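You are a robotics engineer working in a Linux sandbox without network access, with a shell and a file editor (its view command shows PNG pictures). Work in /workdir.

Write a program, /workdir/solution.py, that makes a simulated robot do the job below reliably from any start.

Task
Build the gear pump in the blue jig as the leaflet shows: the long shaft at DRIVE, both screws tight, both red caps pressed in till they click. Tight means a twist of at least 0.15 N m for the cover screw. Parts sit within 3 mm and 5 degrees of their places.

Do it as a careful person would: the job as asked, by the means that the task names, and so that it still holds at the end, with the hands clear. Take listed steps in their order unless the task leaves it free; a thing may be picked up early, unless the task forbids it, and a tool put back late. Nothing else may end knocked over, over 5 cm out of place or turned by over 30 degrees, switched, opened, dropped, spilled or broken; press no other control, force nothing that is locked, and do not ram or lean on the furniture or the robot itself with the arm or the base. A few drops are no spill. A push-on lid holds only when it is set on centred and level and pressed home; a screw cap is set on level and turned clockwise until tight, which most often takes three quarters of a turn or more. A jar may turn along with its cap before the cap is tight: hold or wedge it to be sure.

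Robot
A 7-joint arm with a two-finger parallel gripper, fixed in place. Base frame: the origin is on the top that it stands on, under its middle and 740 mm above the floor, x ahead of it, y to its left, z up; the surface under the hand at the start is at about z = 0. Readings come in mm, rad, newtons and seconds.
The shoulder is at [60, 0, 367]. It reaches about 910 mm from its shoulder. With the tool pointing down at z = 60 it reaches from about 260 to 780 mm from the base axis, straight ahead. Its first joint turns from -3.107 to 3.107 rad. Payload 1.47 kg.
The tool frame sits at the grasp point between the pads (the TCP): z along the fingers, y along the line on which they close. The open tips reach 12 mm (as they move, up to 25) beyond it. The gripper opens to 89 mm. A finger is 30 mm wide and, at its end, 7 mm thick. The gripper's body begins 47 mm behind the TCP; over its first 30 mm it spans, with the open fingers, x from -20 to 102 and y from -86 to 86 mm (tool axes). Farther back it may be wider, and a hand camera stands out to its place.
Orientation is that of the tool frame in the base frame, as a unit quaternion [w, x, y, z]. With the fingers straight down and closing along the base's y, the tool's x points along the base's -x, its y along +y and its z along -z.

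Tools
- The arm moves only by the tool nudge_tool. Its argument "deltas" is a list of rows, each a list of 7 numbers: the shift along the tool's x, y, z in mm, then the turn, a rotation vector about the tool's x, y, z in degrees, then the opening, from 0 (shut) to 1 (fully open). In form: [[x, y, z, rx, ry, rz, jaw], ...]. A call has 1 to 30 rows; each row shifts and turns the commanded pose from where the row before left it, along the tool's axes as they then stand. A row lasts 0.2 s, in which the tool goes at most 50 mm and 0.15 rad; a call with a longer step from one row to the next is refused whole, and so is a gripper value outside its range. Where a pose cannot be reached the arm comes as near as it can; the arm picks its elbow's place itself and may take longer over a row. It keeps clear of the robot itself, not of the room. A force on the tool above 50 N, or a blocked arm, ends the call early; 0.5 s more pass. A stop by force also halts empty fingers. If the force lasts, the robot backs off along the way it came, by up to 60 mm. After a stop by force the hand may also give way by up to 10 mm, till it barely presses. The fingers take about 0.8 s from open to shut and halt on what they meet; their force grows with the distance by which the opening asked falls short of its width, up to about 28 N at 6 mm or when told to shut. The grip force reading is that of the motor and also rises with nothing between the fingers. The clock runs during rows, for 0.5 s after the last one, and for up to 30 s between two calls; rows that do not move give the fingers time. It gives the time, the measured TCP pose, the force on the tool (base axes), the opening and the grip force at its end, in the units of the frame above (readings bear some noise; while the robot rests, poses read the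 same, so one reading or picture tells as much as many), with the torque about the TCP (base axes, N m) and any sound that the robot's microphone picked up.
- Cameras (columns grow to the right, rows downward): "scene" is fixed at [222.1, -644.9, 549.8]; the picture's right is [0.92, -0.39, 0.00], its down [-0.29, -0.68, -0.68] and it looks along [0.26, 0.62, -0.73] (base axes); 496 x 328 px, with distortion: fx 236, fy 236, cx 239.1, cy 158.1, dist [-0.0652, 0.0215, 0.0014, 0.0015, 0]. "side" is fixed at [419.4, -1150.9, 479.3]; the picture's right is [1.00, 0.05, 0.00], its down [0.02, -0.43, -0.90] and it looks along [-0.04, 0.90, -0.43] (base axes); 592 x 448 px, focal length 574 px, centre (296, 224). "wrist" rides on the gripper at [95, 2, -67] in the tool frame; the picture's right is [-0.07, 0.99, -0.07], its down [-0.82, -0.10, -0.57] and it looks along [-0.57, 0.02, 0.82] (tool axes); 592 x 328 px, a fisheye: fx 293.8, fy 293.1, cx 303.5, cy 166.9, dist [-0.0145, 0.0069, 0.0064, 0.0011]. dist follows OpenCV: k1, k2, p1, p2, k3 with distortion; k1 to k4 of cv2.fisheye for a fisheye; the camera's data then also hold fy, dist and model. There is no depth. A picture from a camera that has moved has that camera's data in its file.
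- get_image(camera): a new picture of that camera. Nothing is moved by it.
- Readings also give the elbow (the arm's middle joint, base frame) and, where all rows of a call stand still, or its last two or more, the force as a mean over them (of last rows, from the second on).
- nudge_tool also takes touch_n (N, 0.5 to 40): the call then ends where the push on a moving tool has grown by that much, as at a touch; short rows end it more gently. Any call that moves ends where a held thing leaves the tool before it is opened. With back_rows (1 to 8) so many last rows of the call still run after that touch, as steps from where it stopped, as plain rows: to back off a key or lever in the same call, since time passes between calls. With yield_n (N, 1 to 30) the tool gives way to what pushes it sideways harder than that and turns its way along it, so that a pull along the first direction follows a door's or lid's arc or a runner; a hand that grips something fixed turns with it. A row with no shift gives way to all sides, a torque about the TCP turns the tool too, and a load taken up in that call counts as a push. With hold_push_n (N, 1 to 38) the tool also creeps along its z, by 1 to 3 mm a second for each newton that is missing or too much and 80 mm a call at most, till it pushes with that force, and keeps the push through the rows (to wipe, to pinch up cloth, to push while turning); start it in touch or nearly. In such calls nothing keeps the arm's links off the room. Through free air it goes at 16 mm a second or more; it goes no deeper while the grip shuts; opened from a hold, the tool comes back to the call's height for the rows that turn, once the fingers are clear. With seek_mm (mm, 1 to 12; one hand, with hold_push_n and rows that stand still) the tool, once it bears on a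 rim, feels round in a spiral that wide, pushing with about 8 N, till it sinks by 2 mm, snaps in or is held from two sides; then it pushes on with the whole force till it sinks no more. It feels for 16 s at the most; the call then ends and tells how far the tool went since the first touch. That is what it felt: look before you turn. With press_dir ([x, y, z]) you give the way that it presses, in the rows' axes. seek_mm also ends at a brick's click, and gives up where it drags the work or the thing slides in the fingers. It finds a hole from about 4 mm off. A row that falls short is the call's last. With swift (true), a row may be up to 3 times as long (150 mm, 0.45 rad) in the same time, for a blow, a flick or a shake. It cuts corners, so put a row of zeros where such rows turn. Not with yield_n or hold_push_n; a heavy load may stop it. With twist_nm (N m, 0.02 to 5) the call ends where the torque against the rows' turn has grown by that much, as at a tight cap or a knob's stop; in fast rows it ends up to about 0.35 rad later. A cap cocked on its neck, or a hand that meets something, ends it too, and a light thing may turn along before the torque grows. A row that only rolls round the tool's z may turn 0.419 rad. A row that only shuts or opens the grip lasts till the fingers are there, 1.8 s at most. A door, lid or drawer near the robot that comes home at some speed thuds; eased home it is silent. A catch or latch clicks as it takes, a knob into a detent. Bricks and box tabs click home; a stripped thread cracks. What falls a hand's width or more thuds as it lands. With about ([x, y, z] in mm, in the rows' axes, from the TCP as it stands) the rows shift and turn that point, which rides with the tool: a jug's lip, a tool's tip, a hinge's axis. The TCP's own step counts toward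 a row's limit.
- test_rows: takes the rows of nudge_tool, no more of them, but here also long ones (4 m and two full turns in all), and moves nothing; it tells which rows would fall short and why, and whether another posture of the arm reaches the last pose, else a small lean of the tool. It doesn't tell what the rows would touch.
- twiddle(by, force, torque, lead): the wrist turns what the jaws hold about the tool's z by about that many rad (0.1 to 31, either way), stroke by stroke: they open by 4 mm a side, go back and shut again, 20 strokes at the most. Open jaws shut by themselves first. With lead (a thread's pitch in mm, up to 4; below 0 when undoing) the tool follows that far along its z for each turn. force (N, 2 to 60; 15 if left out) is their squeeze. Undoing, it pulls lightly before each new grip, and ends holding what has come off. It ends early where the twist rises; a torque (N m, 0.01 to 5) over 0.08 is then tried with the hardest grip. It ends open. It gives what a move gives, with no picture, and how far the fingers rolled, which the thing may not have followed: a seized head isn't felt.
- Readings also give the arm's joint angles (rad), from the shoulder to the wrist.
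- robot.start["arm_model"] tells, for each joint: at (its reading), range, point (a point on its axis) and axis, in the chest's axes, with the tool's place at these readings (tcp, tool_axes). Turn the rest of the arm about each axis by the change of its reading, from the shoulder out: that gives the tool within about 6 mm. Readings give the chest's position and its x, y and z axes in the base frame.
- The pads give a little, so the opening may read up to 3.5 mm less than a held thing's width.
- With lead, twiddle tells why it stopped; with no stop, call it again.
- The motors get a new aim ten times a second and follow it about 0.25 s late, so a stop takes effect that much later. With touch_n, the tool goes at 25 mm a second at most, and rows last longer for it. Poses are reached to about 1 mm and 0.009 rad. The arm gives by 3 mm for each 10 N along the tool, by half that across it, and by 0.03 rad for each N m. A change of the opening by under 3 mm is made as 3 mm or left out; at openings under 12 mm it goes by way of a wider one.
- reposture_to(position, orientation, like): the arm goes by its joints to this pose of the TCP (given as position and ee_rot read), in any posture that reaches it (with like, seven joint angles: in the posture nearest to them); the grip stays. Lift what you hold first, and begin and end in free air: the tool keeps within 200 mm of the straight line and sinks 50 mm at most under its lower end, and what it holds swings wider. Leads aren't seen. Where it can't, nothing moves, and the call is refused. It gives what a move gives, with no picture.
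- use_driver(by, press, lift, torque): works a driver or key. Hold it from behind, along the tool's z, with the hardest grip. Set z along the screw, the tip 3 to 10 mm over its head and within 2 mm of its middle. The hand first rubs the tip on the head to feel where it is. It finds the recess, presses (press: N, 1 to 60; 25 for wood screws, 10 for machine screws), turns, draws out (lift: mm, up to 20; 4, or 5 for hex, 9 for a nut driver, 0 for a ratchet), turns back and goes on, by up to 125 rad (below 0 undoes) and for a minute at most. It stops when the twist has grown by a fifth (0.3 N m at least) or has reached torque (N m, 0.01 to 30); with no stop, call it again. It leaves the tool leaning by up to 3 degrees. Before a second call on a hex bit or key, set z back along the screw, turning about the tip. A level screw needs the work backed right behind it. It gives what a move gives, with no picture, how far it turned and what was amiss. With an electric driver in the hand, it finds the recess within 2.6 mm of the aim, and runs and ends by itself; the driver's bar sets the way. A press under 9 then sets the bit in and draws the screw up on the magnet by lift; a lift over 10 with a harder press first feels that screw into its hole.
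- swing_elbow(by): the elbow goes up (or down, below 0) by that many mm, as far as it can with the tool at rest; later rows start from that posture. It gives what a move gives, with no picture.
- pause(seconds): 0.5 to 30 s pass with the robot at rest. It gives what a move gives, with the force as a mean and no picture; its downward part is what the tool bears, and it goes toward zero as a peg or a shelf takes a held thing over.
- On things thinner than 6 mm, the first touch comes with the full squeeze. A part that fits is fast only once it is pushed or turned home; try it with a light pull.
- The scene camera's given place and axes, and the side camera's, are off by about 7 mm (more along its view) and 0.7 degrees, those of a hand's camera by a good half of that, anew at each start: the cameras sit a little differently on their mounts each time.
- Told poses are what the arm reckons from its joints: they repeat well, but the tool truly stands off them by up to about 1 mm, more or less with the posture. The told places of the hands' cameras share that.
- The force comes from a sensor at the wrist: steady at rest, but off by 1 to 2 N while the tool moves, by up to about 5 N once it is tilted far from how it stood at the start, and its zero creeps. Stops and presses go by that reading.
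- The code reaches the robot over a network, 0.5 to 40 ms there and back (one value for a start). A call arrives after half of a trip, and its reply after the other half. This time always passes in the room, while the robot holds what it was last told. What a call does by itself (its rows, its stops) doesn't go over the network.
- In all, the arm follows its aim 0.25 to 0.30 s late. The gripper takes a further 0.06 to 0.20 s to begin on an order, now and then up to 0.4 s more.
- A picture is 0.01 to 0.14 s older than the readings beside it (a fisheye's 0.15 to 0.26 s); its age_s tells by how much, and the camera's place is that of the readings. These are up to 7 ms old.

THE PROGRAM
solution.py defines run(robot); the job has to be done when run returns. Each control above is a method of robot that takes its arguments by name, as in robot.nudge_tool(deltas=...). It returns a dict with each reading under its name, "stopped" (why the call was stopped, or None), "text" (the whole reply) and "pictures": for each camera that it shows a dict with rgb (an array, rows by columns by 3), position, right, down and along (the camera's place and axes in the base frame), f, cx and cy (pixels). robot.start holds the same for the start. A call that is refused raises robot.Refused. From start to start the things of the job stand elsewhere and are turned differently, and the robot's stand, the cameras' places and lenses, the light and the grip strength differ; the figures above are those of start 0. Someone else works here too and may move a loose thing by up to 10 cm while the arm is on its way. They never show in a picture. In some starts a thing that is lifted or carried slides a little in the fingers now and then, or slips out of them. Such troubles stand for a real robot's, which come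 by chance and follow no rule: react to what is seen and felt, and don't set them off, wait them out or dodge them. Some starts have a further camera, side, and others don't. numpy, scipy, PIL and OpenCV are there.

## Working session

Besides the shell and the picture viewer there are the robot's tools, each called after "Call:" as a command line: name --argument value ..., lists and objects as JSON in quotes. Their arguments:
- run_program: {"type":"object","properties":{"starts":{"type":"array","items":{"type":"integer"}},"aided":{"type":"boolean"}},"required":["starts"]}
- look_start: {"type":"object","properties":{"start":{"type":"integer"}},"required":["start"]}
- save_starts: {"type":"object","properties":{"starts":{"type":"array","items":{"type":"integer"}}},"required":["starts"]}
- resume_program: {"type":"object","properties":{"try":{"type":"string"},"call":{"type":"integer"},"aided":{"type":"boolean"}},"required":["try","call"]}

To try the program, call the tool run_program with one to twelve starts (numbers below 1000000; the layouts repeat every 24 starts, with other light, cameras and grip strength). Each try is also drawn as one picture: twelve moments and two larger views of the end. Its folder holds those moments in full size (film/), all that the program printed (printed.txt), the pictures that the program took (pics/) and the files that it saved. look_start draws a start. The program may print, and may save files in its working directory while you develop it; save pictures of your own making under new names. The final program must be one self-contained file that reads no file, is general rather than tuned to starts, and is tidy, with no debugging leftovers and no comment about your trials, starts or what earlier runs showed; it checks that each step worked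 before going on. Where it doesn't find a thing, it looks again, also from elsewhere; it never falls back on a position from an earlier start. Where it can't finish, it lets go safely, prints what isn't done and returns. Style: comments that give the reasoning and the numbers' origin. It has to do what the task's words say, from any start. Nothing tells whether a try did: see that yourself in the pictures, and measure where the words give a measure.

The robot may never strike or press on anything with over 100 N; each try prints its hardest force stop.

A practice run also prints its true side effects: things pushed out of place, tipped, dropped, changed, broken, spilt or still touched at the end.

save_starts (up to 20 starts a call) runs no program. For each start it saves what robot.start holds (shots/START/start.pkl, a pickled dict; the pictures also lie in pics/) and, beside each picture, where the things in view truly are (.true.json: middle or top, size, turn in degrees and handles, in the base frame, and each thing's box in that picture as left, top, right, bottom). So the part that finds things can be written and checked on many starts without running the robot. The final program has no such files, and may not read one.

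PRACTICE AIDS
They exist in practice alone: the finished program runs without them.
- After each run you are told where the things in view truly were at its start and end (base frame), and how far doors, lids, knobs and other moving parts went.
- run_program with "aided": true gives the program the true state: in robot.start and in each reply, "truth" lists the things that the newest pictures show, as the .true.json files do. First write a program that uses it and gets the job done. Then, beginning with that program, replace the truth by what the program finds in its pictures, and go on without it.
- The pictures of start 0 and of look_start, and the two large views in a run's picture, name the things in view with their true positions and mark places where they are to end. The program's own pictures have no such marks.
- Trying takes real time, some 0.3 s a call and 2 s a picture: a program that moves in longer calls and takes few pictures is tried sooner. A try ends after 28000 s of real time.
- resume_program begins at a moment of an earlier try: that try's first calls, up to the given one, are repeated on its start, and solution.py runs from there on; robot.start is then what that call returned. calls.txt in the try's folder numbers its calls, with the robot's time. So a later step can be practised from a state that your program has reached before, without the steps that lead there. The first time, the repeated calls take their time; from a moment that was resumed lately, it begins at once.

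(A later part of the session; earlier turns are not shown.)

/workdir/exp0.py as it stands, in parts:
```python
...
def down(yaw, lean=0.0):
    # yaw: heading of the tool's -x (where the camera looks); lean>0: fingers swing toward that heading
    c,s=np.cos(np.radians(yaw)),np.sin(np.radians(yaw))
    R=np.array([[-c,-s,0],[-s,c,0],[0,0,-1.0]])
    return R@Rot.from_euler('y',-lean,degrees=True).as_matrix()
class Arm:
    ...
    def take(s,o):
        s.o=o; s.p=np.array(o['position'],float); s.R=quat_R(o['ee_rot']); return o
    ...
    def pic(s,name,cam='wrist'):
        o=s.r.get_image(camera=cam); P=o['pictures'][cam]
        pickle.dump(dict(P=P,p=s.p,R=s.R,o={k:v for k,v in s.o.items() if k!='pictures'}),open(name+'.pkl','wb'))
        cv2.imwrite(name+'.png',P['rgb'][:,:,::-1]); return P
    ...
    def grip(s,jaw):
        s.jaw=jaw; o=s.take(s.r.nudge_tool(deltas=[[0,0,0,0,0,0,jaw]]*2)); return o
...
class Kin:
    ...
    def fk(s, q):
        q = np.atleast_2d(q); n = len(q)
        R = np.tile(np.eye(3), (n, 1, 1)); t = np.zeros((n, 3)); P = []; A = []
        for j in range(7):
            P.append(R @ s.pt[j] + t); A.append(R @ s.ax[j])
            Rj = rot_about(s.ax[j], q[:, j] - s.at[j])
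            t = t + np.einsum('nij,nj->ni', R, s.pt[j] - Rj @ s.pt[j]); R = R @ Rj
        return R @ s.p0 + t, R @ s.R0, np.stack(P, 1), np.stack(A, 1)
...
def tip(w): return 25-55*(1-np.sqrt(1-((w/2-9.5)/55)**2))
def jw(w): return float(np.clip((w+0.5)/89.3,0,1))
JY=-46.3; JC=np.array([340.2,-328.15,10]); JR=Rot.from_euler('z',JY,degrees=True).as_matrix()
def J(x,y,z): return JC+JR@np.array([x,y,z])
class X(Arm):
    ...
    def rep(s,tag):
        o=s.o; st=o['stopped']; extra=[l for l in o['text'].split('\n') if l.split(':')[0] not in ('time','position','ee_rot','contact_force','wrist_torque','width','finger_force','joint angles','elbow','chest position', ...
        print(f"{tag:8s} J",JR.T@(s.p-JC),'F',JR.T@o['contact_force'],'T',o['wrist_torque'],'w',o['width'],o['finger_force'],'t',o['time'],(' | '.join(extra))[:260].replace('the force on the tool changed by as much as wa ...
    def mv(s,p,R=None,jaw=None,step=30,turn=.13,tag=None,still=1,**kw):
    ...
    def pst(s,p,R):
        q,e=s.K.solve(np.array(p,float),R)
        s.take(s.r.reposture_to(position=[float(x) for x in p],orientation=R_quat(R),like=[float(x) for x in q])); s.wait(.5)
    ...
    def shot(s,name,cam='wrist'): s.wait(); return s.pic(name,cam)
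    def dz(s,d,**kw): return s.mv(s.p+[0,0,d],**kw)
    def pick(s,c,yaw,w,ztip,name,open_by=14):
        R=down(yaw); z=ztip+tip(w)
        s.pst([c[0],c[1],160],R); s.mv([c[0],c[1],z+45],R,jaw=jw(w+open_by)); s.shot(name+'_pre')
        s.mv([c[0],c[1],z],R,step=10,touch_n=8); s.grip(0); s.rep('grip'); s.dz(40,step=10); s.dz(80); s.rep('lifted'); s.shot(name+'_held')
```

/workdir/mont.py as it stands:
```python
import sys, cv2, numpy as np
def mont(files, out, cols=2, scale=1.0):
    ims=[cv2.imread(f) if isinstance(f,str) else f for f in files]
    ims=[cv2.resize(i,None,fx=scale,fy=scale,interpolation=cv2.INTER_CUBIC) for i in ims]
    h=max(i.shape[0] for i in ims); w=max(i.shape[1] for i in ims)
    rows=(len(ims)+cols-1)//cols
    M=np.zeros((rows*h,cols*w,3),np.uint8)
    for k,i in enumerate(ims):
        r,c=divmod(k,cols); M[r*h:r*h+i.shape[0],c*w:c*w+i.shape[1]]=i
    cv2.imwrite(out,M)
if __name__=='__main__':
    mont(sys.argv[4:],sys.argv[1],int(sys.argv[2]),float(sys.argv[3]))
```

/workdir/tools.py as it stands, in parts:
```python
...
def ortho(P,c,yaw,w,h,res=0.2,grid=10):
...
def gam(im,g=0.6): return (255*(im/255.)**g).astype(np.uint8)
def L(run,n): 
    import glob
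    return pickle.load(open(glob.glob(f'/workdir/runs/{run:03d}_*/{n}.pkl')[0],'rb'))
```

```bash
cd /workdir; cat > fitc.py <<'EOF'
from exp0 import *
from scipy.optimize import nnls
K=Kin(pickle.load(open('/workdir/shots/0/start.pkl','rb')))
D=pickle.load(open('runs/009_start0/comp.pkl','rb'))
A=[];b=[]
for rec in D:
    c0,p0,R0,F0,T0,q0=rec[0]
    for c,p,R,F,T,q in rec[1:-3]:
        pp,RR,P,Ax=K.fk(np.array(q)); Jm=np.concatenate([np.cross(Ax,pp[:,None]-P)/1000,Ax],2)[0].T
        F=np.array(F)-F0; w=np.r_[F,np.cross(R[:,2]*0.024,F)]; tau=Jm.T@w
        e=np.r_[(p-p0-c[:3])/1000,Rot.from_matrix(R@R0.T).as_rotvec()-np.radians(c[3:])]
        W=np.array([1000]*3+[150]*3)
        z=R[:,2]; Fz=z*(z@F)
        A.append(np.c_[Jm*tau,np.r_[Fz,0,0,0]/1000,np.r_[F-Fz,0,0,0]/1000]*W[:,None]); b.append(e*W)
A=np.vstack(A);b=np.concatenate(b)
c,_=nnls(A,b); print('K Nm/rad',1/(c[:7]+1e-9),c[7:]); r=(A@c-b).reshape(-1,6); print(r.std(0), b.reshape(-1,6).std(0))
c,_=nnls(A[:,:7],b-A[:,7]*.3-A[:,8]*.15); print('K Nm/rad',1/(c[:7]+1e-9),c[7:]); r=(A@np.r_[c,.3,.15]-b).reshape(-1,6); print(r.std(0), b.reshape(-1,6).std(0))
EOF
python3 fitc.py
```

```text
K Nm/rad [1.00e+09 1.42e+03 4.87e+02 5.44e+02 1.00e+09 2.38e+03 1.00e+09] [0.29 0.09]
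[0.24 0.39 0.18 0.37 0.39 0.21] [2.2  2.61 2.25 0.87 0.82 0.32]
K Nm/rad [1.00e+09 1.42e+03 5.42e+02 5.79e+02 1.00e+09 1.97e+03 1.00e+09] []
[0.28 0.38 0.19 0.38 0.4  0.21] [2.2  2.61 2.25 0.87 0.82 0.32]
```

```bash
cd /workdir; cat >> fitc.py <<'EOF'
k0=1/np.array([1500,1500,750,600,1000,1500,800.])
c,_=nnls(np.vstack([A[:,:7],np.diag(1/k0)]),np.r_[b-A[:,7]*.3-A[:,8]*.15,np.ones(7)]); print('K Nm/rad',1/(c[:7]+1e-9)); r=(A@np.r_[c,.3,.15]-b).reshape(-1,6); print(r.std(0))
EOF
python3 fitc.py | tail -2
cat >> exp0.py <<'EOF'
    def C(s):
        pp,RR,P,Ax=s.K.fk(np.array(s.o['joint angles'])); Jm=np.concatenate([np.cross(Ax,pp[:,None]-P)/1000,Ax],2)[0].T
        C=(Jm/np.array([1700,1450,700,580,1300,1900,800.]))@Jm[:3].T; z=s.R[:,2]
        return C[:3]*1000+.15*(np.eye(3)+np.outer(z,z)), C[3:]
    def press(s,fmax,zmin,df=7,tag='press',R=None,xy=None):
        xy=s.p[:2].copy() if xy is None else np.array(xy[:2]); R=s.R if R is None else R
        F=np.array(s.o['contact_force']); n=0
        for it in range(14):
            Ct,Cr=s.C(); ft=min(F[2]+df,fmax); z=s.p[2]
            dF=np.array([0,0,ft])-F
            d=-Ct@dF+np.r_[xy-s.p[:2],0]*.7; rv=-Cr@dF+Rot.from_matrix(R@s.R.T).as_rotvec()*.7
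            row=[*map(float,s.R.T@d/2),*map(float,np.degrees(s.R.T@rv)/2),s.jaw]
            s.take(s.r.nudge_tool(deltas=[row,row,[0]*6+[s.jaw]])); F=np.array(s.o['contact_force']); s.rep(tag)
            if s.o['stopped'] or s.p[2]<zmin: break
            if F[2]>fmax-3 and z-s.p[2]<.3: break
        Ct,Cr=s.C(); d=Ct@F; rv=Cr@F
        s.take(s.r.nudge_tool(deltas=[[*map(float,s.R.T@d/2),*map(float,np.degrees(s.R.T@rv)/2),s.jaw]]*2)); s.rep('relax')
EOF
sed -i "s/'mean force')//; s/'chest axes',\"joints/'chest axes','mean force','stops so far',\"joints/" exp0.py
cat > solution.py <<'EOF'
import sys; sys.path.insert(0,'/workdir')
from exp0 import *
def run(robot):
    a=X(robot); Y=JY+180; R=down(Y)
    for k,(c,x) in enumerate((([435,-456],-1),([466,-488],1))):
        a.pick(c,Y,10,26,f'dowel{k}')
        a.mv(J(33*x,16*x,120),R); a.mv(J(33*x,16*x,18+22+25+4),R,tag='above')
        a.mv(J(33*x,16*x,18+22+25-18),R,step=2,touch_n=4,tag='down')
        a.press(36,0,R=R)
        a.grip(jw(20)); a.dz(30); a.grip(0)
        a.mv(J(33*x,16*x,18+24+20),R,step=3,touch_n=4,tag='touch')
        a.press(42,0,df=15,R=R)
        a.dz(60)
    a.shot('dowels_in')
    a.pick([196,-393],91,54,4,'housing')
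    a.mv(J(0,0,140),R); a.mv(J(0,0,55+tip(54)+4+3),R,tag='above')
    a.mv(J(0,0,18+tip(54)+4-3),R,step=3,touch_n=5,tag='down'); a.press(15,0,R=R)
    a.grip(jw(64)); a.dz(70); a.shot('housing_in')
    a.pick([283,-495],Y,12,47,'drive')
    a.mv(J(-12.5,0,170),R); a.mv(J(-12.5,0,36+47+25+3),R,tag='above')
    a.mv(J(-12.5,0,47+25),R,step=3,touch_n=4,tag='down'); a.press(10,0,R=R)
    a.grip(jw(24)); a.dz(30); a.shot('drive_in')
EOF
```

```text
K Nm/rad [1886.24 1417.94  680.57  587.59 1043.   1604.81  800.24]
[0.27 0.38 0.19 0.39 0.41 0.22]
```

Call:
resume_program --try "008_start0" --call 89

```text
start 0: the program ran to its end; ended at 259 s after 119 calls; force stops 0; side effects: none; picture: runs/010_start0/film.png
truly, at the start (base frame, mm): pump end plate middle [342.0, -153.0, 9.0], turned 149.0 degrees; pump housing middle [196.0, -393.0, 9.0], turned -89.0 degrees; drive gear middle [283.0, -495.0, 34.0], turned 156.0 degrees; idler gear middle [419.0, -570.0, 27.0], turned -46.0 degrees; pump cover middle [159.0, -193.0, 9.0], turned -30.0 degrees; bearing bush middle [317.0, -226.0, 7.0], turned 28.0 degrees; pump dowel middle [435.0, -456.0, 25.0], turned -46.0 degrees; bearing bush middle [330.0, -565.0, 7.0], turned -9.0 degrees; pump dowel middle [466.0, -488.0, 25.0], turned -46.0 degrees; cover screw middle [445.0, -400.0, 5.0], turned -140.0 degrees; cover screw middle [480.0, -621.0, 5.0], turned 113.0 degrees; port cap middle [425.0, -273.0, 8.0], turned 129.0 degrees; port cap middle [525.0, -420.0, 18.0], turned -46.0 degrees; leaflet middle [598.0, -152.0, 132.0], turned -40.0 degrees; yellow hex key middle [608.0, -500.0, 62.0], turned -46.0 degrees
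truly, at the end (base frame, mm): pump end plate middle [340.0, -328.0, 19.0], turned 134.0 degrees; pump housing middle [339.0, -327.0, 37.0], turned -46.0 degrees; drive gear middle [331.0, -318.0, 50.0], turned 149.0 degrees; idler gear middle [419.0, -570.0, 27.0], turned -46.0 degrees; pump cover middle [159.0, -193.0, 9.0], turned -30.0 degrees; bearing bush middle [331.0, -318.0, 21.0], turned 28.0 degrees; pump dowel middle [305.0, -315.0, 35.0], turned -46.0 degrees; bearing bush middle [348.0, -337.0, 21.0], turned -9.0 degrees; pump dowel middle [374.0, -340.0, 35.0], turned -46.0 degrees; cover screw middle [445.0, -400.0, 5.0], turned -140.0 degrees; cover screw middle [480.0, -621.0, 5.0], turned 113.0 degrees; port cap middle [425.0, -273.0, 8.0], turned 129.0 degrees; port cap middle [525.0, -420.0, 18.0], turned -46.0 degrees; leaflet middle [598.0, -152.0, 132.0], turned -40.0 degrees; yellow hex key middle [608.0, -500.0, 62.0], turned -46.0 degrees
 J [30.71 16.43 42.9 ] F [-0.29  0.28  0.5 ] T [0.0, 0.03, 0.01] w 10.0 27.5 t 189.7 
touch    J [32.14 15.76 71.1 ] F [-0.14  0.14  0.4 ] T [-0.02, 0.0, -0.01] w 0.0 22.3 t 194.1 stopped in row 3: TOUCH
press    J [31.86 15.89 70.9 ] F [ 1.22 -0.75 15.1 ] T [-0.03, 0.02, -0.03] w 0.0 22.1 t 195.2 
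press    J [31.37 15.67 69.9 ] F [ 1.05  0.38 26.8 ] T [-0.07, -0.04, 0.0] w 0.0 22.4 t 196.3 
press    J [31.79 15.54 69.7 ] F [ 0.43 -0.41 40.9 ] T [0.02, -0.02, -0.01] w 0.0 21.8 t 197.5 
relax    J [32.5  15.41 70.2 ] F [-2.56  0.51  4.5 ] T [0.01, 0.0, 0.0] w 0.0 22.2 t 198.4 
grip     J [ -53.03 -148.78   16.  ] F [-1.5   0.46  2.4 ] T [0.02, 0.02, 0.0] w 54.0 28.2 t 209.6 
lifted   J [ -53.24 -149.    136.4 ] F [-0.14  0.14 -3.9 ] T [-0.01, 0.0, -0.01] w 54.0 27.9 t 212.5 
above    J [-0.25 -0.04 83.6 ] F [-0.22  0.21 -3.7 ] T [-0.04, 0.0, -0.01] w 54.0 28.2 t 216.5 
down     J [-0.17 -0.25 44.  ] F [-0.5   0.34 -2.5 ] T [-0.04, -0.04, 0.0] w 54.0 28.0 t 220.3 stopped in row 16: TOUCH
press    J [-0.67 -0.19 44.  ] F [0.63 0.23 5.3 ] T [0.06, 0.05, -0.03] w 54.0 27.7 t 221.4 
press    J [-0.74 -0.12 43.9 ] F [-0.56 -0.44 11.3 ] T [0.06, -0.06, 0.0] w 54.0 27.9 t 222.6 
press    J [-0.67 -0.05 43.8 ] F [ 0.06  0.36 14.6 ] T [0.11, -0.27, -0.03] w 54.0 27.5 t 223.7 
relax    J [-0.6  -0.12 43.9 ] F [-1.92  0.31  3.9 ] T [-0.08, -0.09, 0.04] w 54.0 27.9 t 224.6 
grip     J [  80.77 -157.13   61.4 ] F [-0.86  0.55  0.4 ] T [-0.08, -0.05, -0.01] w 12.0 28.2 t 238.7 
lifted   J [  80.28 -157.5   182.2 ] F [-0.29  0.42 -0.9 ] T [-0.06, 0.02, -0.01] w 12.0 28.0 t 241.5 
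above    J [-12.13   0.11 111.2 ] F [-0.36  0.35 -0.9 ] T [-0.06, 0.0, -0.01] w 12.0 28.0 t 245.8 
down     J [-12.13  -0.17  93.5 ] F [-0.79  0.34  0.1 ] T [-0.03, 0.0, 0.0] w 12.0 28.0 t 247.9 stopped in row 8: TOUCH
press    J [-14.26   0.21  89.7 ] F [ 1.92 -0.45 -0.9 ] T [-0.05, 0.0, -0.01] w 12.0 27.6 t 249.0 
press    J [-14.31  -0.57  87.4 ] F [2.17 0.83 1.5 ] T [-0.14, -0.09, -0.01] w 12.0 28.3 t 250.2 
press    J [-14.55   0.48  82.8 ] F [ 0.24 -1.2  -0.6 ] T [-0.13, 0.04, -0.01] w 12.0 28.1 t 251.3 
press    J [-13.98   0.35  79.7 ] F [-0.36  0.06 -0.6 ] T [-0.06, -0.03, 0.0] w 12.0 28.7 t 252.4 
press    J [-14.61  -0.01  77.9 ] F [1.09 1.72 3.6 ] T [0.04, -0.08, -0.02] w 12.0 27.7 t 253.5 
press    J [-14.12   0.21  77.7 ] F [-1.91  0.17 10.6 ] T [0.09, 0.04, -0.01] w 12.0 27.9 t 254.6 
relax    J [-13.63   0.43  77.8 ] F [-0.99 -0.16  1.  ] T [0.03, 0.02, -0.01] w 12.0 28.1 t 255.6
```

```bash
cd /workdir; cat runs/010_start0/printed.txt | head -34| cut -c1-130
```

```text
grip     J [158.56 -19.57  40.3 ] F [-0.11 -1.56  0.2 ] T [-0.03, -0.03, -0.01] w 10.0 28.2 t 126.6 
lifted   J [158.2  -19.22 160.6 ] F [-0.21  0.07 -0.2 ] T [-0.01, -0.01, -0.01] w 10.0 27.5 t 129.4 
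above    J [-32.86 -15.49  68.8 ] F [-0.    0.14  0.  ] T [-0.01, 0.01, -0.01] w 10.0 28.0 t 133.7 
down     J [-33.13 -16.06  61.5 ] F [ 0.   -0.14  0.  ] T [0.0, -0.03, -0.01] w 10.0 27.8 t 135.3 stopped in row 6: TOUCH
press    J [-33.34 -16.    61.4 ] F [0.14 0.14 5.6 ] T [-0.04, -0.02, 0.0] w 10.0 28.0 t 136.5 
press    J [-32.99 -15.92  59.  ] F [ 1.28 -0.25  7.8 ] T [-0.07, -0.01, -0.01] w 10.0 27.9 t 137.6 
press    J [-33.2  -15.85  58.4 ] F [ 1.49 -0.32 12.8 ] T [-0.07, -0.03, -0.01] w 10.0 28.2 t 138.7 
press    J [-33.27 -16.07  55.8 ] F [ 2.25  0.48 14.1 ] T [-0.12, -0.04, 0.0] w 10.0 28.0 t 139.8 
press    J [-33.19 -16.14  54.5 ] F [ 1.48  0.25 17.4 ] T [-0.03, -0.03, -0.01] w 10.0 27.8 t 141.0 
press    J [-33.06 -15.85  52.  ] F [ 2.33  0.27 17.6 ] T [-0.15, -0.02, -0.01] w 10.0 28.0 t 142.1 
press    J [-33.13 -16.06  49.8 ] F [ 1.87 -1.51 19.8 ] T [-0.12, 0.0, 0.01] w 10.0 27.9 t 143.2 
press    J [-33.2 -16.   48. ] F [ 1.55  0.46 22.3 ] T [-0.06, -0.04, -0.01] w 10.0 27.8 t 144.3 
press    J [-33.76 -16.15  44.8 ] F [ 3.54 -0.2  21.5 ] T [-0.08, -0.02, -0.02] w 10.0 27.8 t 145.4 
press    J [-34.19 -15.88  42.7 ] F [ 1.57 -0.67 22.5 ] T [-0.12, -0.03, 0.0] w 10.0 27.6 t 146.6 
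press    J [-34.12 -15.95  42.6 ] F [-1.94  1.44 30.9 ] T [-0.13, 0.03, -0.04] w 10.0 28.1 t 147.7 
press    J [-34.12 -15.95  42.6 ] F [-0.63 -0.37 36.  ] T [-0.11, 0.02, 0.01] w 10.0 28.2 t 148.8 
relax    J [-33.84 -15.8   42.9 ] F [0.35 0.22 1.  ] T [-0.02, -0.01, -0.05] w 10.0 27.6 t 149.7 
touch    J [-33.12 -16.35  70.3 ] F [-0.21  0.07  0.2 ] T [-0.03, -0.01, -0.01] w 0.0 22.5 t 154.4 stopped in row 3: TOUCH
press    J [-33.34 -15.86  69.9 ] F [-0.55 -0.86 15.6 ] T [-0.01, 0.0, -0.02] w 0.0 22.1 t 155.5 
press    J [-33.63 -15.86  69.9 ] F [-0.27 -0.43 31.  ] T [-0.02, -0.04, 0.1] w 0.0 22.2 t 156.7 
press    J [-34.1  -16.65  69.8 ] F [-0.43  0.27 41.  ] T [-0.03, -0.07, -0.01] w 0.0 22.1 t 157.8 
relax    J [-34.04 -16.44  70.2 ] F [-0.36  0.2   2.8 ] T [0.03, 0.01, -0.01] w 0.0 22.8 t 158.7 
grip     J [201.71 -19.72  40.2 ] F [-0.14  0.14  0.1 ] T [-0.02, 0.0, -0.01] w 10.0 28.0 t 168.9 
lifted   J [202.55 -19.42 161.1 ] F [-0.01  0.28 -0.2 ] T [-0.03, 0.03, -0.01] w 10.0 27.7 t 171.9 
above    J [32.98 16.06 68.6 ] F [-0.51  0.48 -0.2 ] T [-0.09, 0.0, 0.0] w 10.0 27.6 t 175.9 
down     J [32.91 16.13 61.9 ] F [-0.15  0.42  0.8 ] T [0.0, 0.07, -0.01] w 10.0 27.3 t 177.6 stopped in row 6: TOUCH
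press    J [32.92 15.99 61.8 ] F [ 0.37 -0.91  6.6 ] T [-0.06, 0.06, 0.01] w 10.0 28.2 t 178.7 
press    J [32.27 16.19 59.  ] F [1.32 0.95 8.5 ] T [-0.04, -0.04, -0.03] w 10.0 27.6 t 179.8 
press    J [32.13 16.32 59.  ] F [-0.36  0.49 15.1 ] T [0.0, 0.04, 0.0] w 10.0 27.6 t 180.9 
press    J [32.42 16.19 57.  ] F [ 1.7   0.04 17.7 ] T [-0.05, -0.03, -0.01] w 10.0 27.6 t 182.1 
press    J [31.99 16.32 56.2 ] F [ 1.57 -0.67 21.  ] T [-0.03, -0.01, 0.0] w 10.0 28.1 t 183.2 
press    J [31.71 16.03 52.  ] F [ 1.39  0.88 21.5 ] T [-0.09, -0.11, 0.0] w 10.0 27.8 t 184.3 
press    J [30.72 16.15 47.8 ] F [ 3.04 -0.14 19.4 ] T [-0.06, -0.05, 0.0] w 10.0 28.2 t 185.4 
press    J [30.64 16.36 45.3 ] F [-0.64  0.2  22.3 ] T [-0.02, -0.03, 0.0] w 10.0 27.6 t 186.6 
```

```bash
cd /workdir; cat >> tools.py <<'EOF'
def corr(P,m=np.array([-1.14,0.05,0.25,0.01,0.3,-0.02])):
    Q=dict(P); A=np.array([P['right'],P['down'],P['along']])
    Q['position']=P['position']+m[:3]@A; A=Rot.from_rotvec(np.radians(m[3:6])).as_matrix()@A
    Q['right'],Q['down'],Q['along']=A; return Q
EOF
python3 - <<'EOF'
from tools import *
from mont import mont
ims=[gam(ortho(corr(L(7,'cal8')['P']),[445,-400,5],0,70,70,.15)),gam(ortho(corr(L(4,'cap0')['P']),[425,-273,8],0,40,40,.086,5)),gam(ortho(corr(L(10,'drive_in')['P']),[339,-327,46],-46.3,100,100,.215)),
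gam(ortho(corr(L(4,'rack1')['P']),[419,-570,35],-46,50,50,.107,5)),cv2.resize(gam(L(10,'drive_held')['P']['rgb'][110:328,190:408,::-1]),(466,466),interpolation=cv2.INTER_CUBIC),cv2.resize(gam(L(10,'drive_pre')['P']['rgb'][110:328,190:408,::-1]),(466,466),interpolation=cv2.INTER_CUBIC)]
mont(ims,'v/a.png',3)
JY=-46.3; JC=np.array([340.2,-328.15,10]); JR=Rot.from_euler('z',JY,degrees=True).as_matrix()
im=ortho(corr(L(4,'rack1')['P']),JC+JR@[220,-20,12],JY,300,260,.3)
cv2.imwrite('v/b.png',im)
EOF
tail -3 runs/010_start0/calls.txt
```

```text
206 257.6 s nudge_tool
207 258.6 s pause
208 258.6 s get_image
```

View /workdir/v/a.png

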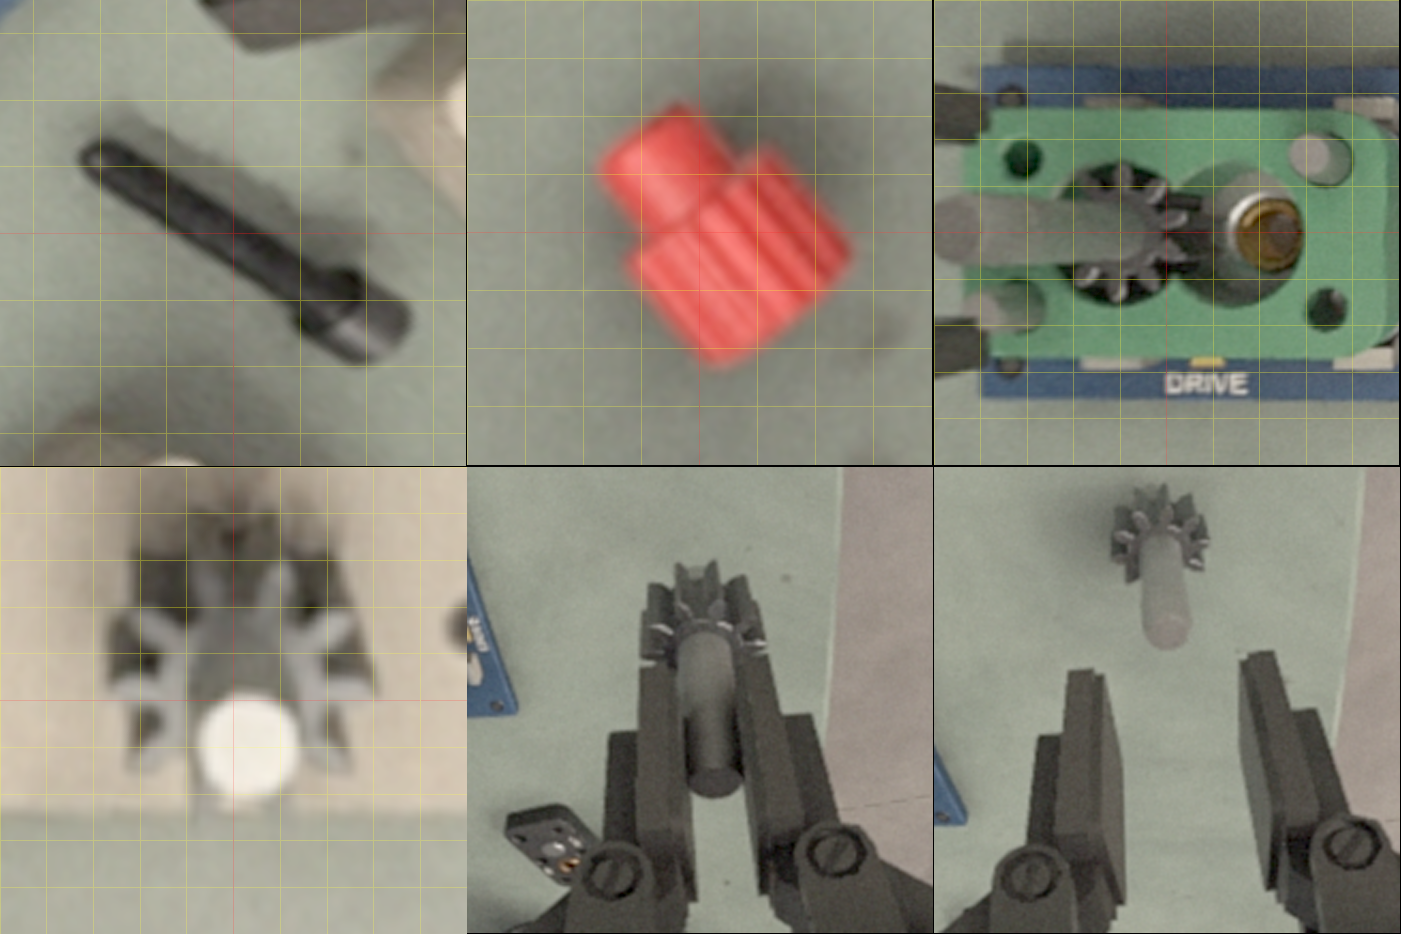

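View /workdir/v/b.png

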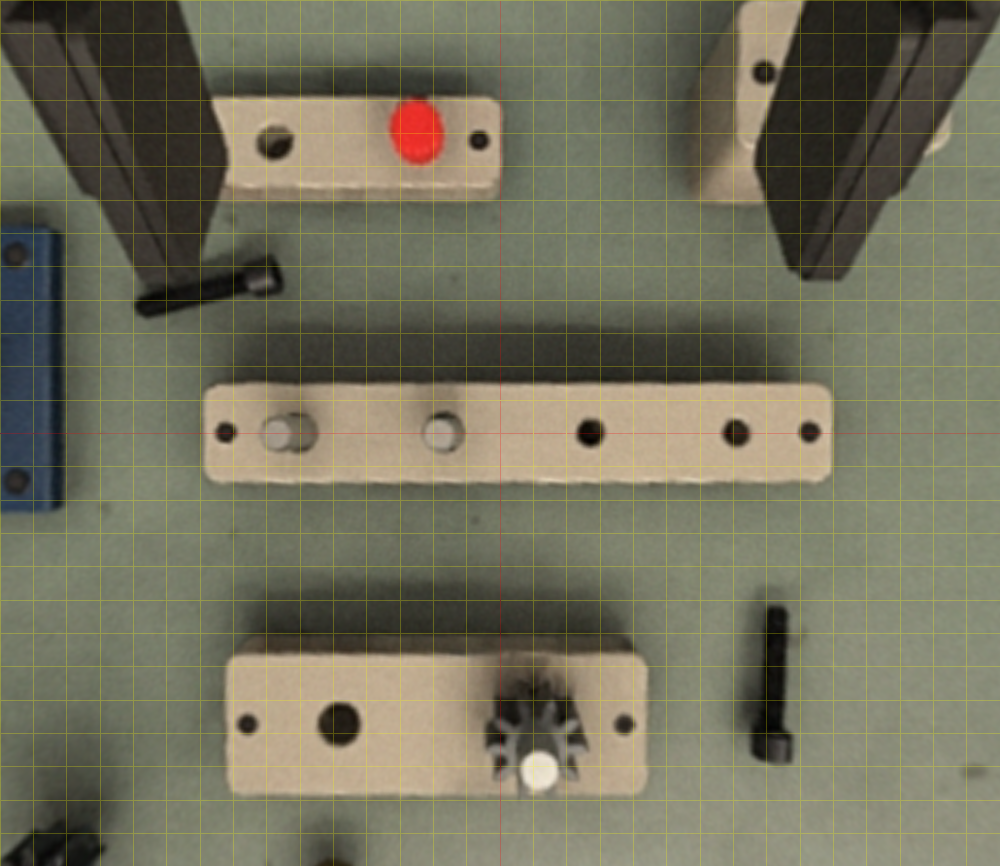

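```bash
cd /workdir; cat > solution.py <<'EOF'
import sys; sys.path.insert(0,'/workdir')
from exp0 import *
def run(robot):
    a=X(robot); Y=JY+180; R=down(Y); a.jaw=jw(24)
    a.dz(50)
    a.pick([419,-570],Y,12,37.5,'idler')
    a.mv(J(12.5,0,150),R); a.mv(J(12.5,0,36+19.5+25+4),R,tag='above',still=2); a.pic('idler_above')
    a.mv(J(12.5,0,18+19.5+25-3),R,step=3,touch_n=3,tag='down')
    for k in range(8):
        if a.p[2]<10+18+19.5+25+12: break
        a.mv(J(12.5,0,36+19.5+25+1),down(Y-20+5.5*k),still=0)
        a.mv(J(12.5,0,18+19.5+25-3),down(Y-20+5.5*k),step=2,touch_n=3,tag='down')
    a.press(8,0)
    a.grip(jw(20)); a.dz(60); a.shot('idler_in')
    a.pick([159,-193],150,54,4,'cover')
    a.mv(J(0,0,150),R); a.mv(J(0,0,73+tip(54)+4+4),R,tag='above')
    a.mv(J(0,0,36+tip(54)+4-3),R,step=3,touch_n=5,tag='down'); a.press(15,0,R=R)
    a.grip(jw(64)); a.dz(80); a.shot('cover_in')
    # lying screw
    hd=np.radians(-33); h=np.array([np.cos(hd),np.sin(hd),0]); ax=h*np.sin(np.radians(85))+np.array([0,0,np.cos(np.radians(85))])
    head=np.array([445,-400,4.9])+20*ax
    al=25; Rg=down(-33+180,al)
    corner=Rg@np.array([15,0,24.9]); p=head-Rg@np.array([8,0,23]); p[2]=0.8-corner[2]
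    print('head in tool',Rg.T@(head-p),'axis',Rg.T@ax)
    a.pst(p+[0,0,120],Rg); a.mv(p+[0,0,50],Rg,jaw=jw(26),still=2); a.pic('screw_pre')
    a.mv(p-[0,0,3],Rg,step=4,touch_n=3,tag='table'); a.dz(.8); a.grip(0); a.rep('grip')
    hT=a.R.T@(head-a.p); aT=a.R.T@ax; tipT=hT-44*aT
    a.dz(30,step=10); a.dz(130,still=2); a.pic('screw_held'); a.rep('lifted')
    lean=-np.degrees(np.arctan2(aT[0],-aT[2])); Ri=down(JY-90,lean); print('lean',lean,Ri@aT)
    a.pst(J(33,-16,140)-Ri@tipT,Ri); a.mv(J(33,-16,53+4)-Ri@tipT,Ri,still=2,tag='above'); a.pic('screw_above'); a.pic('screw_above_s','side')
    a.mv(J(33,-16,53-18)-Ri@tipT,Ri,step=2,touch_n=3,tag='down',still=2); print('tip',JR.T@(a.p+a.R@tipT-JC)); a.pic('screw_down')
    a.grip(jw(24)); a.dz(50,still=2); a.pic('screw_rel')
    a.dz(60); a.pst(J(33,-16,150),R); a.mv(J(33,-16,105),R,jaw=0,still=3); a.pic('screw_top')
    a.mv(J(33,-16,53+24),R,step=3,touch_n=3,tag='head')
    z=a.p[2]; a.dz(4,jaw=jw(24)); a.grip(jw(24)); a.mv(J(33,-16,z-10-6),R,step=3,touch_n=5,tag='around')
    for k in range(3):
        a.take(robot.twiddle(by=31,force=28,torque=.3,lead=1.25)); a.rep('twiddle'); print(a.o['text'][-400:])
        a.jaw=jw(a.o['width'])
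        if 'no stop' not in a.o['text']: break
    a.dz(40,still=2); a.pic('screw_in')
EOF
```

```text
(no output)
```

Call:
resume_program --try "010_start0" --call 208

```text
start 0: the program ran to its end; ended at 359 s after 83 calls; force stops 0; side effects: none; picture: runs/011_start0/film.png
truly, at the start (base frame, mm): pump end plate middle [342.0, -153.0, 9.0], turned 149.0 degrees; pump housing middle [196.0, -393.0, 9.0], turned -89.0 degrees; drive gear middle [283.0, -495.0, 34.0], turned 156.0 degrees; idler gear middle [419.0, -570.0, 27.0], turned -46.0 degrees; pump cover middle [159.0, -193.0, 9.0], turned -30.0 degrees; bearing bush middle [317.0, -226.0, 7.0], turned 28.0 degrees; pump dowel middle [435.0, -456.0, 25.0], turned -46.0 degrees; bearing bush middle [330.0, -565.0, 7.0], turned -9.0 degrees; pump dowel middle [466.0, -488.0, 25.0], turned -46.0 degrees; cover screw middle [445.0, -400.0, 5.0], turned -140.0 degrees; cover screw middle [480.0, -621.0, 5.0], turned 113.0 degrees; port cap middle [425.0, -273.0, 8.0], turned 129.0 degrees; port cap middle [525.0, -420.0, 18.0], turned -46.0 degrees; leaflet middle [598.0, -152.0, 132.0], turned -40.0 degrees; yellow hex key middle [608.0, -500.0, 62.0], turned -46.0 degrees
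truly, at the end (base frame, mm): pump end plate middle [340.0, -327.0, 19.0], turned 134.0 degrees; pump housing middle [340.0, -328.0, 37.0], turned -46.0 degrees; drive gear middle [331.0, -319.0, 50.0], turned 157.0 degrees; pump cover middle [340.0, -328.0, 55.0], turned -47.0 degrees; pump dowel middle [374.0, -341.0, 35.0], turned -58.0 degrees; cover screw middle [445.0, -400.0, 5.0], turned -140.0 degrees; cover screw middle [480.0, -621.0, 5.0], turned 113.0 degrees; port cap middle [425.0, -273.0, 8.0], turned 129.0 degrees; port cap middle [525.0, -420.0, 18.0], turned -46.0 degrees; yellow hex key middle [609.0, -500.0, 62.0], turned -46.0 degrees; leaflet middle [598.0, -152.0, 132.0], turned -40.0 degrees
] w 12.0 28.4 t 283.6 stopped in row 4: TOUCH
down     J [12.41  0.03 62.4 ] F [0.21 0.22 0.1 ] T [-0.02, 0.01, -0.01] w 12.0 27.4 t 287.1 stopped in row 12: TOUCH
press    J [11.99  0.02 62.4 ] F [0.98 0.31 5.5 ] T [0.0, -0.02, -0.02] w 12.0 28.2 t 288.3 
relax    J [11.92  0.09 62.4 ] F [0.71 0.02 0.6 ] T [-0.02, 0.02, -0.02] w 12.0 28.1 t 289.2 
grip     J [-223.61  -37.5    15.8 ] F [-0.22  0.21  0.3 ] T [-0.01, 0.01, -0.02] w 54.0 28.3 t 301.9 
lifted   J [-223.68  -37.29  136.4 ] F [ 0.13  0.29 -2.  ] T [-0.01, 0.04, -0.01] w 54.0 28.0 t 304.7 
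above    J [ -0.44  -0.68 102.9 ] F [ 0.07  0.21 -1.5 ] T [-0.01, 0.03, -0.02] w 54.0 28.0 t 309.2 
down     J [-0.52 -0.61 62.5 ] F [ 0.2   0.36 -2.1 ] T [-0.01, 0.04, -0.02] w 54.0 27.9 t 312.9 stopped in row 16: TOUCH
press    J [-0.59 -0.69 62.  ] F [0.41 0.43 5.  ] T [0.06, 0.03, -0.01] w 54.0 27.8 t 314.0 
press    J [-0.52 -0.61 62.  ] F [-1.49  0.04 13.7 ] T [0.12, -0.02, -0.18] w 54.0 28.0 t 315.1 
relax    J [-0.59 -0.54 62.  ] F [ 0.54 -1.9  -0.1 ] T [0.02, -0.02, -0.05] w 54.0 28.4 t 316.1 
head in tool [ 7.51  0.   21.95] axis [ 0.87 -0.   -0.5 ]
table    J [151.32  31.34  75.3 ] F [-0.78  0.05  2.4 ] T [-0.16, -0.24, 0.01] w 26.8 0.2 t 325.4 stopped in row 2: TOUCH
grip     J [150.98  30.98  75.8 ] F [-0.57 -0.01  1.7 ] T [-0.11, -0.2, 0.01] w 0.0 22.3 t 327.6 
lifted   J [150.34  30.89 234.9 ] F [-0.07 -0.21  0.  ] T [0.04, -0.02, -0.02] w 0.0 22.8 t 330.9 
lean -62.55150487105625 [-0.  0.  1.]
above    J [ 34.99 -94.02 114.5 ] F [-0.06 -0.36  0.2 ] T [-0.01, 0.01, -0.04] w 0.0 22.5 t 336.8 
down     J [ 34.42 -94.17  93.5 ] F [-0.28 -0.29  0.7 ] T [-0.06, 0.05, -0.06] w 0.0 22.9 t 339.9 
tip [ 32.75 -15.88  35.6 ]
head     J [ 32.44 -16.06  77.6 ] F [0.28 0.29 0.4 ] T [0.01, 0.06, -0.01] w 0.0 22.7 t 352.4 
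around   J [ 33.14 -15.9   78.5 ] F [-0.78 -0.09  0.9 ] T [0.01, -0.05, -0.02] w 24.0 0.0 t 355.6 stopped in row 4: TOUCH
twiddle  J [ 33.14 -15.9   78.5 ] F [-0.29  0.28  0.  ] T [-0.05, 0.0, -0.02] w 0.0 22.8 t 357.9 fingers rolled: 0.0 | strokes: 0 | stopped: the jaws are shut, and hold nothing
n force: [-0.19, 0.3, 0.12]
wrist_torque: [-0.05, 0.0, -0.02]
width: 0.0
finger_force: 22.8
joint angles: [-0.878, 0.436, -0.016, 2.257, 0.012, 0.449, -0.094]
elbow: [169.1, -131.9, 610.0]
chest position: [-0.1, 0.1, 367.0]
chest axes: [[1.0, 0.0, 0.0], [0.0, 1.0, 0.0], [0.0, 0.0, 1.0]]
stops so far: 1, the hardest at 50 N
fingers rolled: 0.0
strokes: 0
stopped: the jaws are shut, and hold nothing
```

```bash
cd /workdir; ls runs; cat runs/011_start0/printed.txt | head -34| cut -c1-130
```

```text
003_start0
004_start0
006_start0
007_start0
008_start0
009_start0
010_start0
011_start0
grip     J [ 229.85 -109.82   52.3 ] F [0.28 0.01 0.1 ] T [0.01, 0.02, -0.01] w 12.0 27.7 t 267.7 
lifted   J [ 229.28 -109.7   173.1 ] F [ 0.   0.  -0.8] T [0.0, 0.01, -0.01] w 12.0 28.5 t 270.5 
above    J [12.43 -0.67 83.9 ] F [-0.01  0.28 -0.8 ] T [-0.02, 0.03, -0.01] w 12.0 28.0 t 275.6 
down     J [12.98 -0.24 78.1 ] F [-0.43  0.13  0.6 ] T [-0.02, 0.0, -0.01] w 12.0 27.7 t 277.0 stopped in row 4: TOUCH
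down     J [12.92 -0.73 79.  ] F [ 1.65 -0.88  0.7 ] T [-0.07, 0.02, 0.01] w 12.0 28.0 t 279.5 stopped in row 4: TOUCH
down     J [12.64 -0.74 77.7 ] F [-0.22  0.21  0.1 ] T [-0.06, 0.08, -0.01] w 12.0 28.2 t 281.5 stopped in row 4: TOUCH
down     J [12.55  0.18 78.2 ] F [-0.07 -0.07  0.2 ] T [-0.01, 0.05, -0.02] w 12.0 28.4 t 283.6 stopped in row 4: TOUCH
down     J [12.41  0.03 62.4 ] F [0.21 0.22 0.1 ] T [-0.02, 0.01, -0.01] w 12.0 27.4 t 287.1 stopped in row 12: TOUCH
press    J [11.99  0.02 62.4 ] F [0.98 0.31 5.5 ] T [0.0, -0.02, -0.02] w 12.0 28.2 t 288.3 
relax    J [11.92  0.09 62.4 ] F [0.71 0.02 0.6 ] T [-0.02, 0.02, -0.02] w 12.0 28.1 t 289.2 
grip     J [-223.61  -37.5    15.8 ] F [-0.22  0.21  0.3 ] T [-0.01, 0.01, -0.02] w 54.0 28.3 t 301.9 
lifted   J [-223.68  -37.29  136.4 ] F [ 0.13  0.29 -2.  ] T [-0.01, 0.04, -0.01] w 54.0 28.0 t 304.7 
above    J [ -0.44  -0.68 102.9 ] F [ 0.07  0.21 -1.5 ] T [-0.01, 0.03, -0.02] w 54.0 28.0 t 309.2 
down     J [-0.52 -0.61 62.5 ] F [ 0.2   0.36 -2.1 ] T [-0.01, 0.04, -0.02] w 54.0 27.9 t 312.9 stopped in row 16: TOUCH
press    J [-0.59 -0.69 62.  ] F [0.41 0.43 5.  ] T [0.06, 0.03, -0.01] w 54.0 27.8 t 314.0 
press    J [-0.52 -0.61 62.  ] F [-1.49  0.04 13.7 ] T [0.12, -0.02, -0.18] w 54.0 28.0 t 315.1 
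relax    J [-0.59 -0.54 62.  ] F [ 0.54 -1.9  -0.1 ] T [0.02, -0.02, -0.05] w 54.0 28.4 t 316.1 
head in tool [ 7.51  0.   21.95] axis [ 0.87 -0.   -0.5 ]
table    J [151.32  31.34  75.3 ] F [-0.78  0.05  2.4 ] T [-0.16, -0.24, 0.01] w 26.8 0.2 t 325.4 stopped in row 2: TOUCH
grip     J [150.98  30.98  75.8 ] F [-0.57 -0.01  1.7 ] T [-0.11, -0.2, 0.01] w 0.0 22.3 t 327.6 
lifted   J [150.34  30.89 234.9 ] F [-0.07 -0.21  0.  ] T [0.04, -0.02, -0.02] w 0.0 22.8 t 330.9 
lean -62.55150487105625 [-0.  0.  1.]
above    J [ 34.99 -94.02 114.5 ] F [-0.06 -0.36  0.2 ] T [-0.01, 0.01, -0.04] w 0.0 22.5 t 336.8 
down     J [ 34.42 -94.17  93.5 ] F [-0.28 -0.29  0.7 ] T [-0.06, 0.05, -0.06] w 0.0 22.9 t 339.9 
tip [ 32.75 -15.88  35.6 ]
head     J [ 32.44 -16.06  77.6 ] F [0.28 0.29 0.4 ] T [0.01, 0.06, -0.01] w 0.0 22.7 t 352.4 
around   J [ 33.14 -15.9   78.5 ] F [-0.78 -0.09  0.9 ] T [0.01, -0.05, -0.02] w 24.0 0.0 t 355.6 stopped in row 4: TOUCH
twiddle  J [ 33.14 -15.9   78.5 ] F [-0.29  0.28  0.  ] T [-0.05, 0.0, -0.02] w 0.0 22.8 t 357.9 fingers rolled: 0.0 | strokes: 0 
n force: [-0.19, 0.3, 0.12]
wrist_torque: [-0.05, 0.0, -0.02]
width: 0.0
finger_force: 22.8
joint angles: [-0.878, 0.436, -0.016, 2.257, 0.012, 0.449, -0.094]
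elbow: [169.1, -131.9, 610.0]
```

```bash
cd /workdir; awk '$2>315 && $2<323' runs/011_start0/calls.txt; cat >> exp0.py <<'EOF'
def lying(a,head,ax,al,w,xoff,name):
    hd=np.degrees(np.arctan2(ax[1],ax[0])); Rg=down(hd+180,al)
    corner=Rg@np.array([15,0,24.9]); p=head-Rg@np.array([xoff,0,20]); p[2]=0.8-corner[2]
    a.pst(p+[0,0,130],Rg); a.mv(p+[0,0,60],Rg,jaw=jw(w+12),still=2); a.pic(name+'_pre')
    a.mv(p-[0,0,3],Rg,step=4,touch_n=3,tag='table'); a.dz(.8); a.grip(0); a.rep('grip')
    hT=a.R.T@(head-a.p); aT=a.R.T@ax; print('head in tool',hT,'axis',aT)
    a.dz(30,step=10); a.dz(130,still=2); a.pic(name+'_held'); a.rep('lifted')
    return hT,aT
EOF
cat > solution.py <<'EOF'
import sys; sys.path.insert(0,'/workdir')
from exp0 import *
def run(robot):
    a=X(robot); Y=JY+180; R=down(Y)
    hd=np.radians(-33); h=np.array([np.cos(hd),np.sin(hd),0]); ax=h*np.sin(np.radians(85))+np.array([0,0,np.cos(np.radians(85))])
    hT,aT=lying(a,np.array([445,-400,4.9])+20*ax,ax,3,13,4,'screw'); tipT=hT-44*aT
    lean=-np.degrees(np.arctan2(aT[0],-aT[2])); Ri=down(JY-90,lean); print('lean',lean,Ri@aT)
    a.pst(J(33,-16,140)-Ri@tipT,Ri); a.mv(J(33,-16,53+4)-Ri@tipT,Ri,still=2,tag='above'); a.pic('screw_above'); a.pic('screw_above_s','side')
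    a.mv(J(33,-16,53-18)-Ri@tipT,Ri,step=2,touch_n=3,tag='down',still=2); print('tip',JR.T@(a.p+a.R@tipT-JC)); a.pic('screw_down')
    a.grip(jw(24)); a.dz(50,still=2); a.pic('screw_rel')
    a.dz(60); a.pst(J(33,-16,150),R); a.mv(J(33,-16,105),R,jaw=0,still=3); a.pic('screw_top')
    a.mv(J(33,-16,53+24),R,step=3,touch_n=3,tag='head')
    z=a.p[2]; a.dz(4); a.grip(jw(24)); a.mv(J(33,-16,z-10-6),R,step=3,touch_n=5,tag='around')
    for k in range(2):
        a.take(robot.twiddle(by=31,force=28,torque=.3,lead=1.25)); a.rep('twiddle'); print(a.o['text'][-200:])
        a.jaw=jw(a.o['width'])
    a.dz(40,still=2); a.pic('screw_in')
    a.grip(0); a.mv(J(33,-16,53+24),R,step=3,touch_n=3,tag='head'); zh=a.p[2]-24.2; a.dz(100)
    # key
    Rk=down(134,-12); hc=np.array([608.5,-500,108]); p=hc-Rk[:,2]*17
    a.pst(p+[0,0,80],Rk); a.mv(p+[0,0,45],Rk,jaw=jw(36),still=3); a.pic('key_pre')
    a.mv(p,Rk,step=5,touch_n=6); a.grip(0); a.rep('key grip'); pk,Rk=a.p,a.R
    tipT=a.R.T@(np.array([608.5,-500,4])-a.p); aT=a.R.T@[0,0,-1.]
    a.dz(70,step=10,still=2); a.pic('key_held'); a.dz(40); a.rep('lifted')
    Rs=Rot.from_euler('z',60,degrees=True).as_matrix()@Rk
    a.mv(J(33,-16,110)-Rs@tipT,Rs); a.mv(J(33,-16,zh-10+4)-Rs@tipT,Rs,still=2); a.pic('key_above'); a.pic('key_above_s','side')
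    a.mv(J(33,-16,zh-10-7)-Rs@tipT,Rs,step=1.5,touch_n=3,tag='key down',still=2); print('tip',JR.T@(a.p+a.R@tipT-JC),zh-10); a.pic('key_down')
    for k in range(8):
        o=a.take(robot.nudge_tool(deltas=[[0,0,0,*map(float,aT*1.5),0]]*12,about=[float(x) for x in tipT],hold_push_n=4,press_dir=[float(x) for x in aT],twist_nm=.3)); a.rep('turn'); print('tip',JR.T@(a.p+a.R@tipT-JC),np.degrees(Rot.from_matrix(a.R@Rs.T).as_rotvec()))
        if o['stopped']: break
    a.pic('key_turned')
    a.dz(60,step=10); a.mv(pk+[0,0,110],Rk); a.mv(pk+[0,0,60],Rk,still=2); a.pic('key_back'); a.mv(pk-[0,0,2],Rk,step=4,touch_n=4,tag='key home'); a.grip(jw(36)); a.dz(70)
    # standing cap
    a.pick([525,-420],Y,16,23,'cap0')
    a.mv(J(0,17,150),R); a.mv(J(0,17,53+15+25+4),R,tag='above'); a.mv(J(0,17,53+15+25-10),R,step=2,touch_n=3,tag='down')
    a.press(16,0,R=R); a.grip(jw(26)); a.dz(30,still=2); a.pic('cap0_rel')
EOF
```

```text
254 315.1 s nudge_tool
255 316.1 s nudge_tool
256 317.4 s nudge_tool
257 318.7 s nudge_tool
258 319.7 s pause
259 319.7 s get_image
260 321.9 s reposture_to
261 322.9 s pause
```

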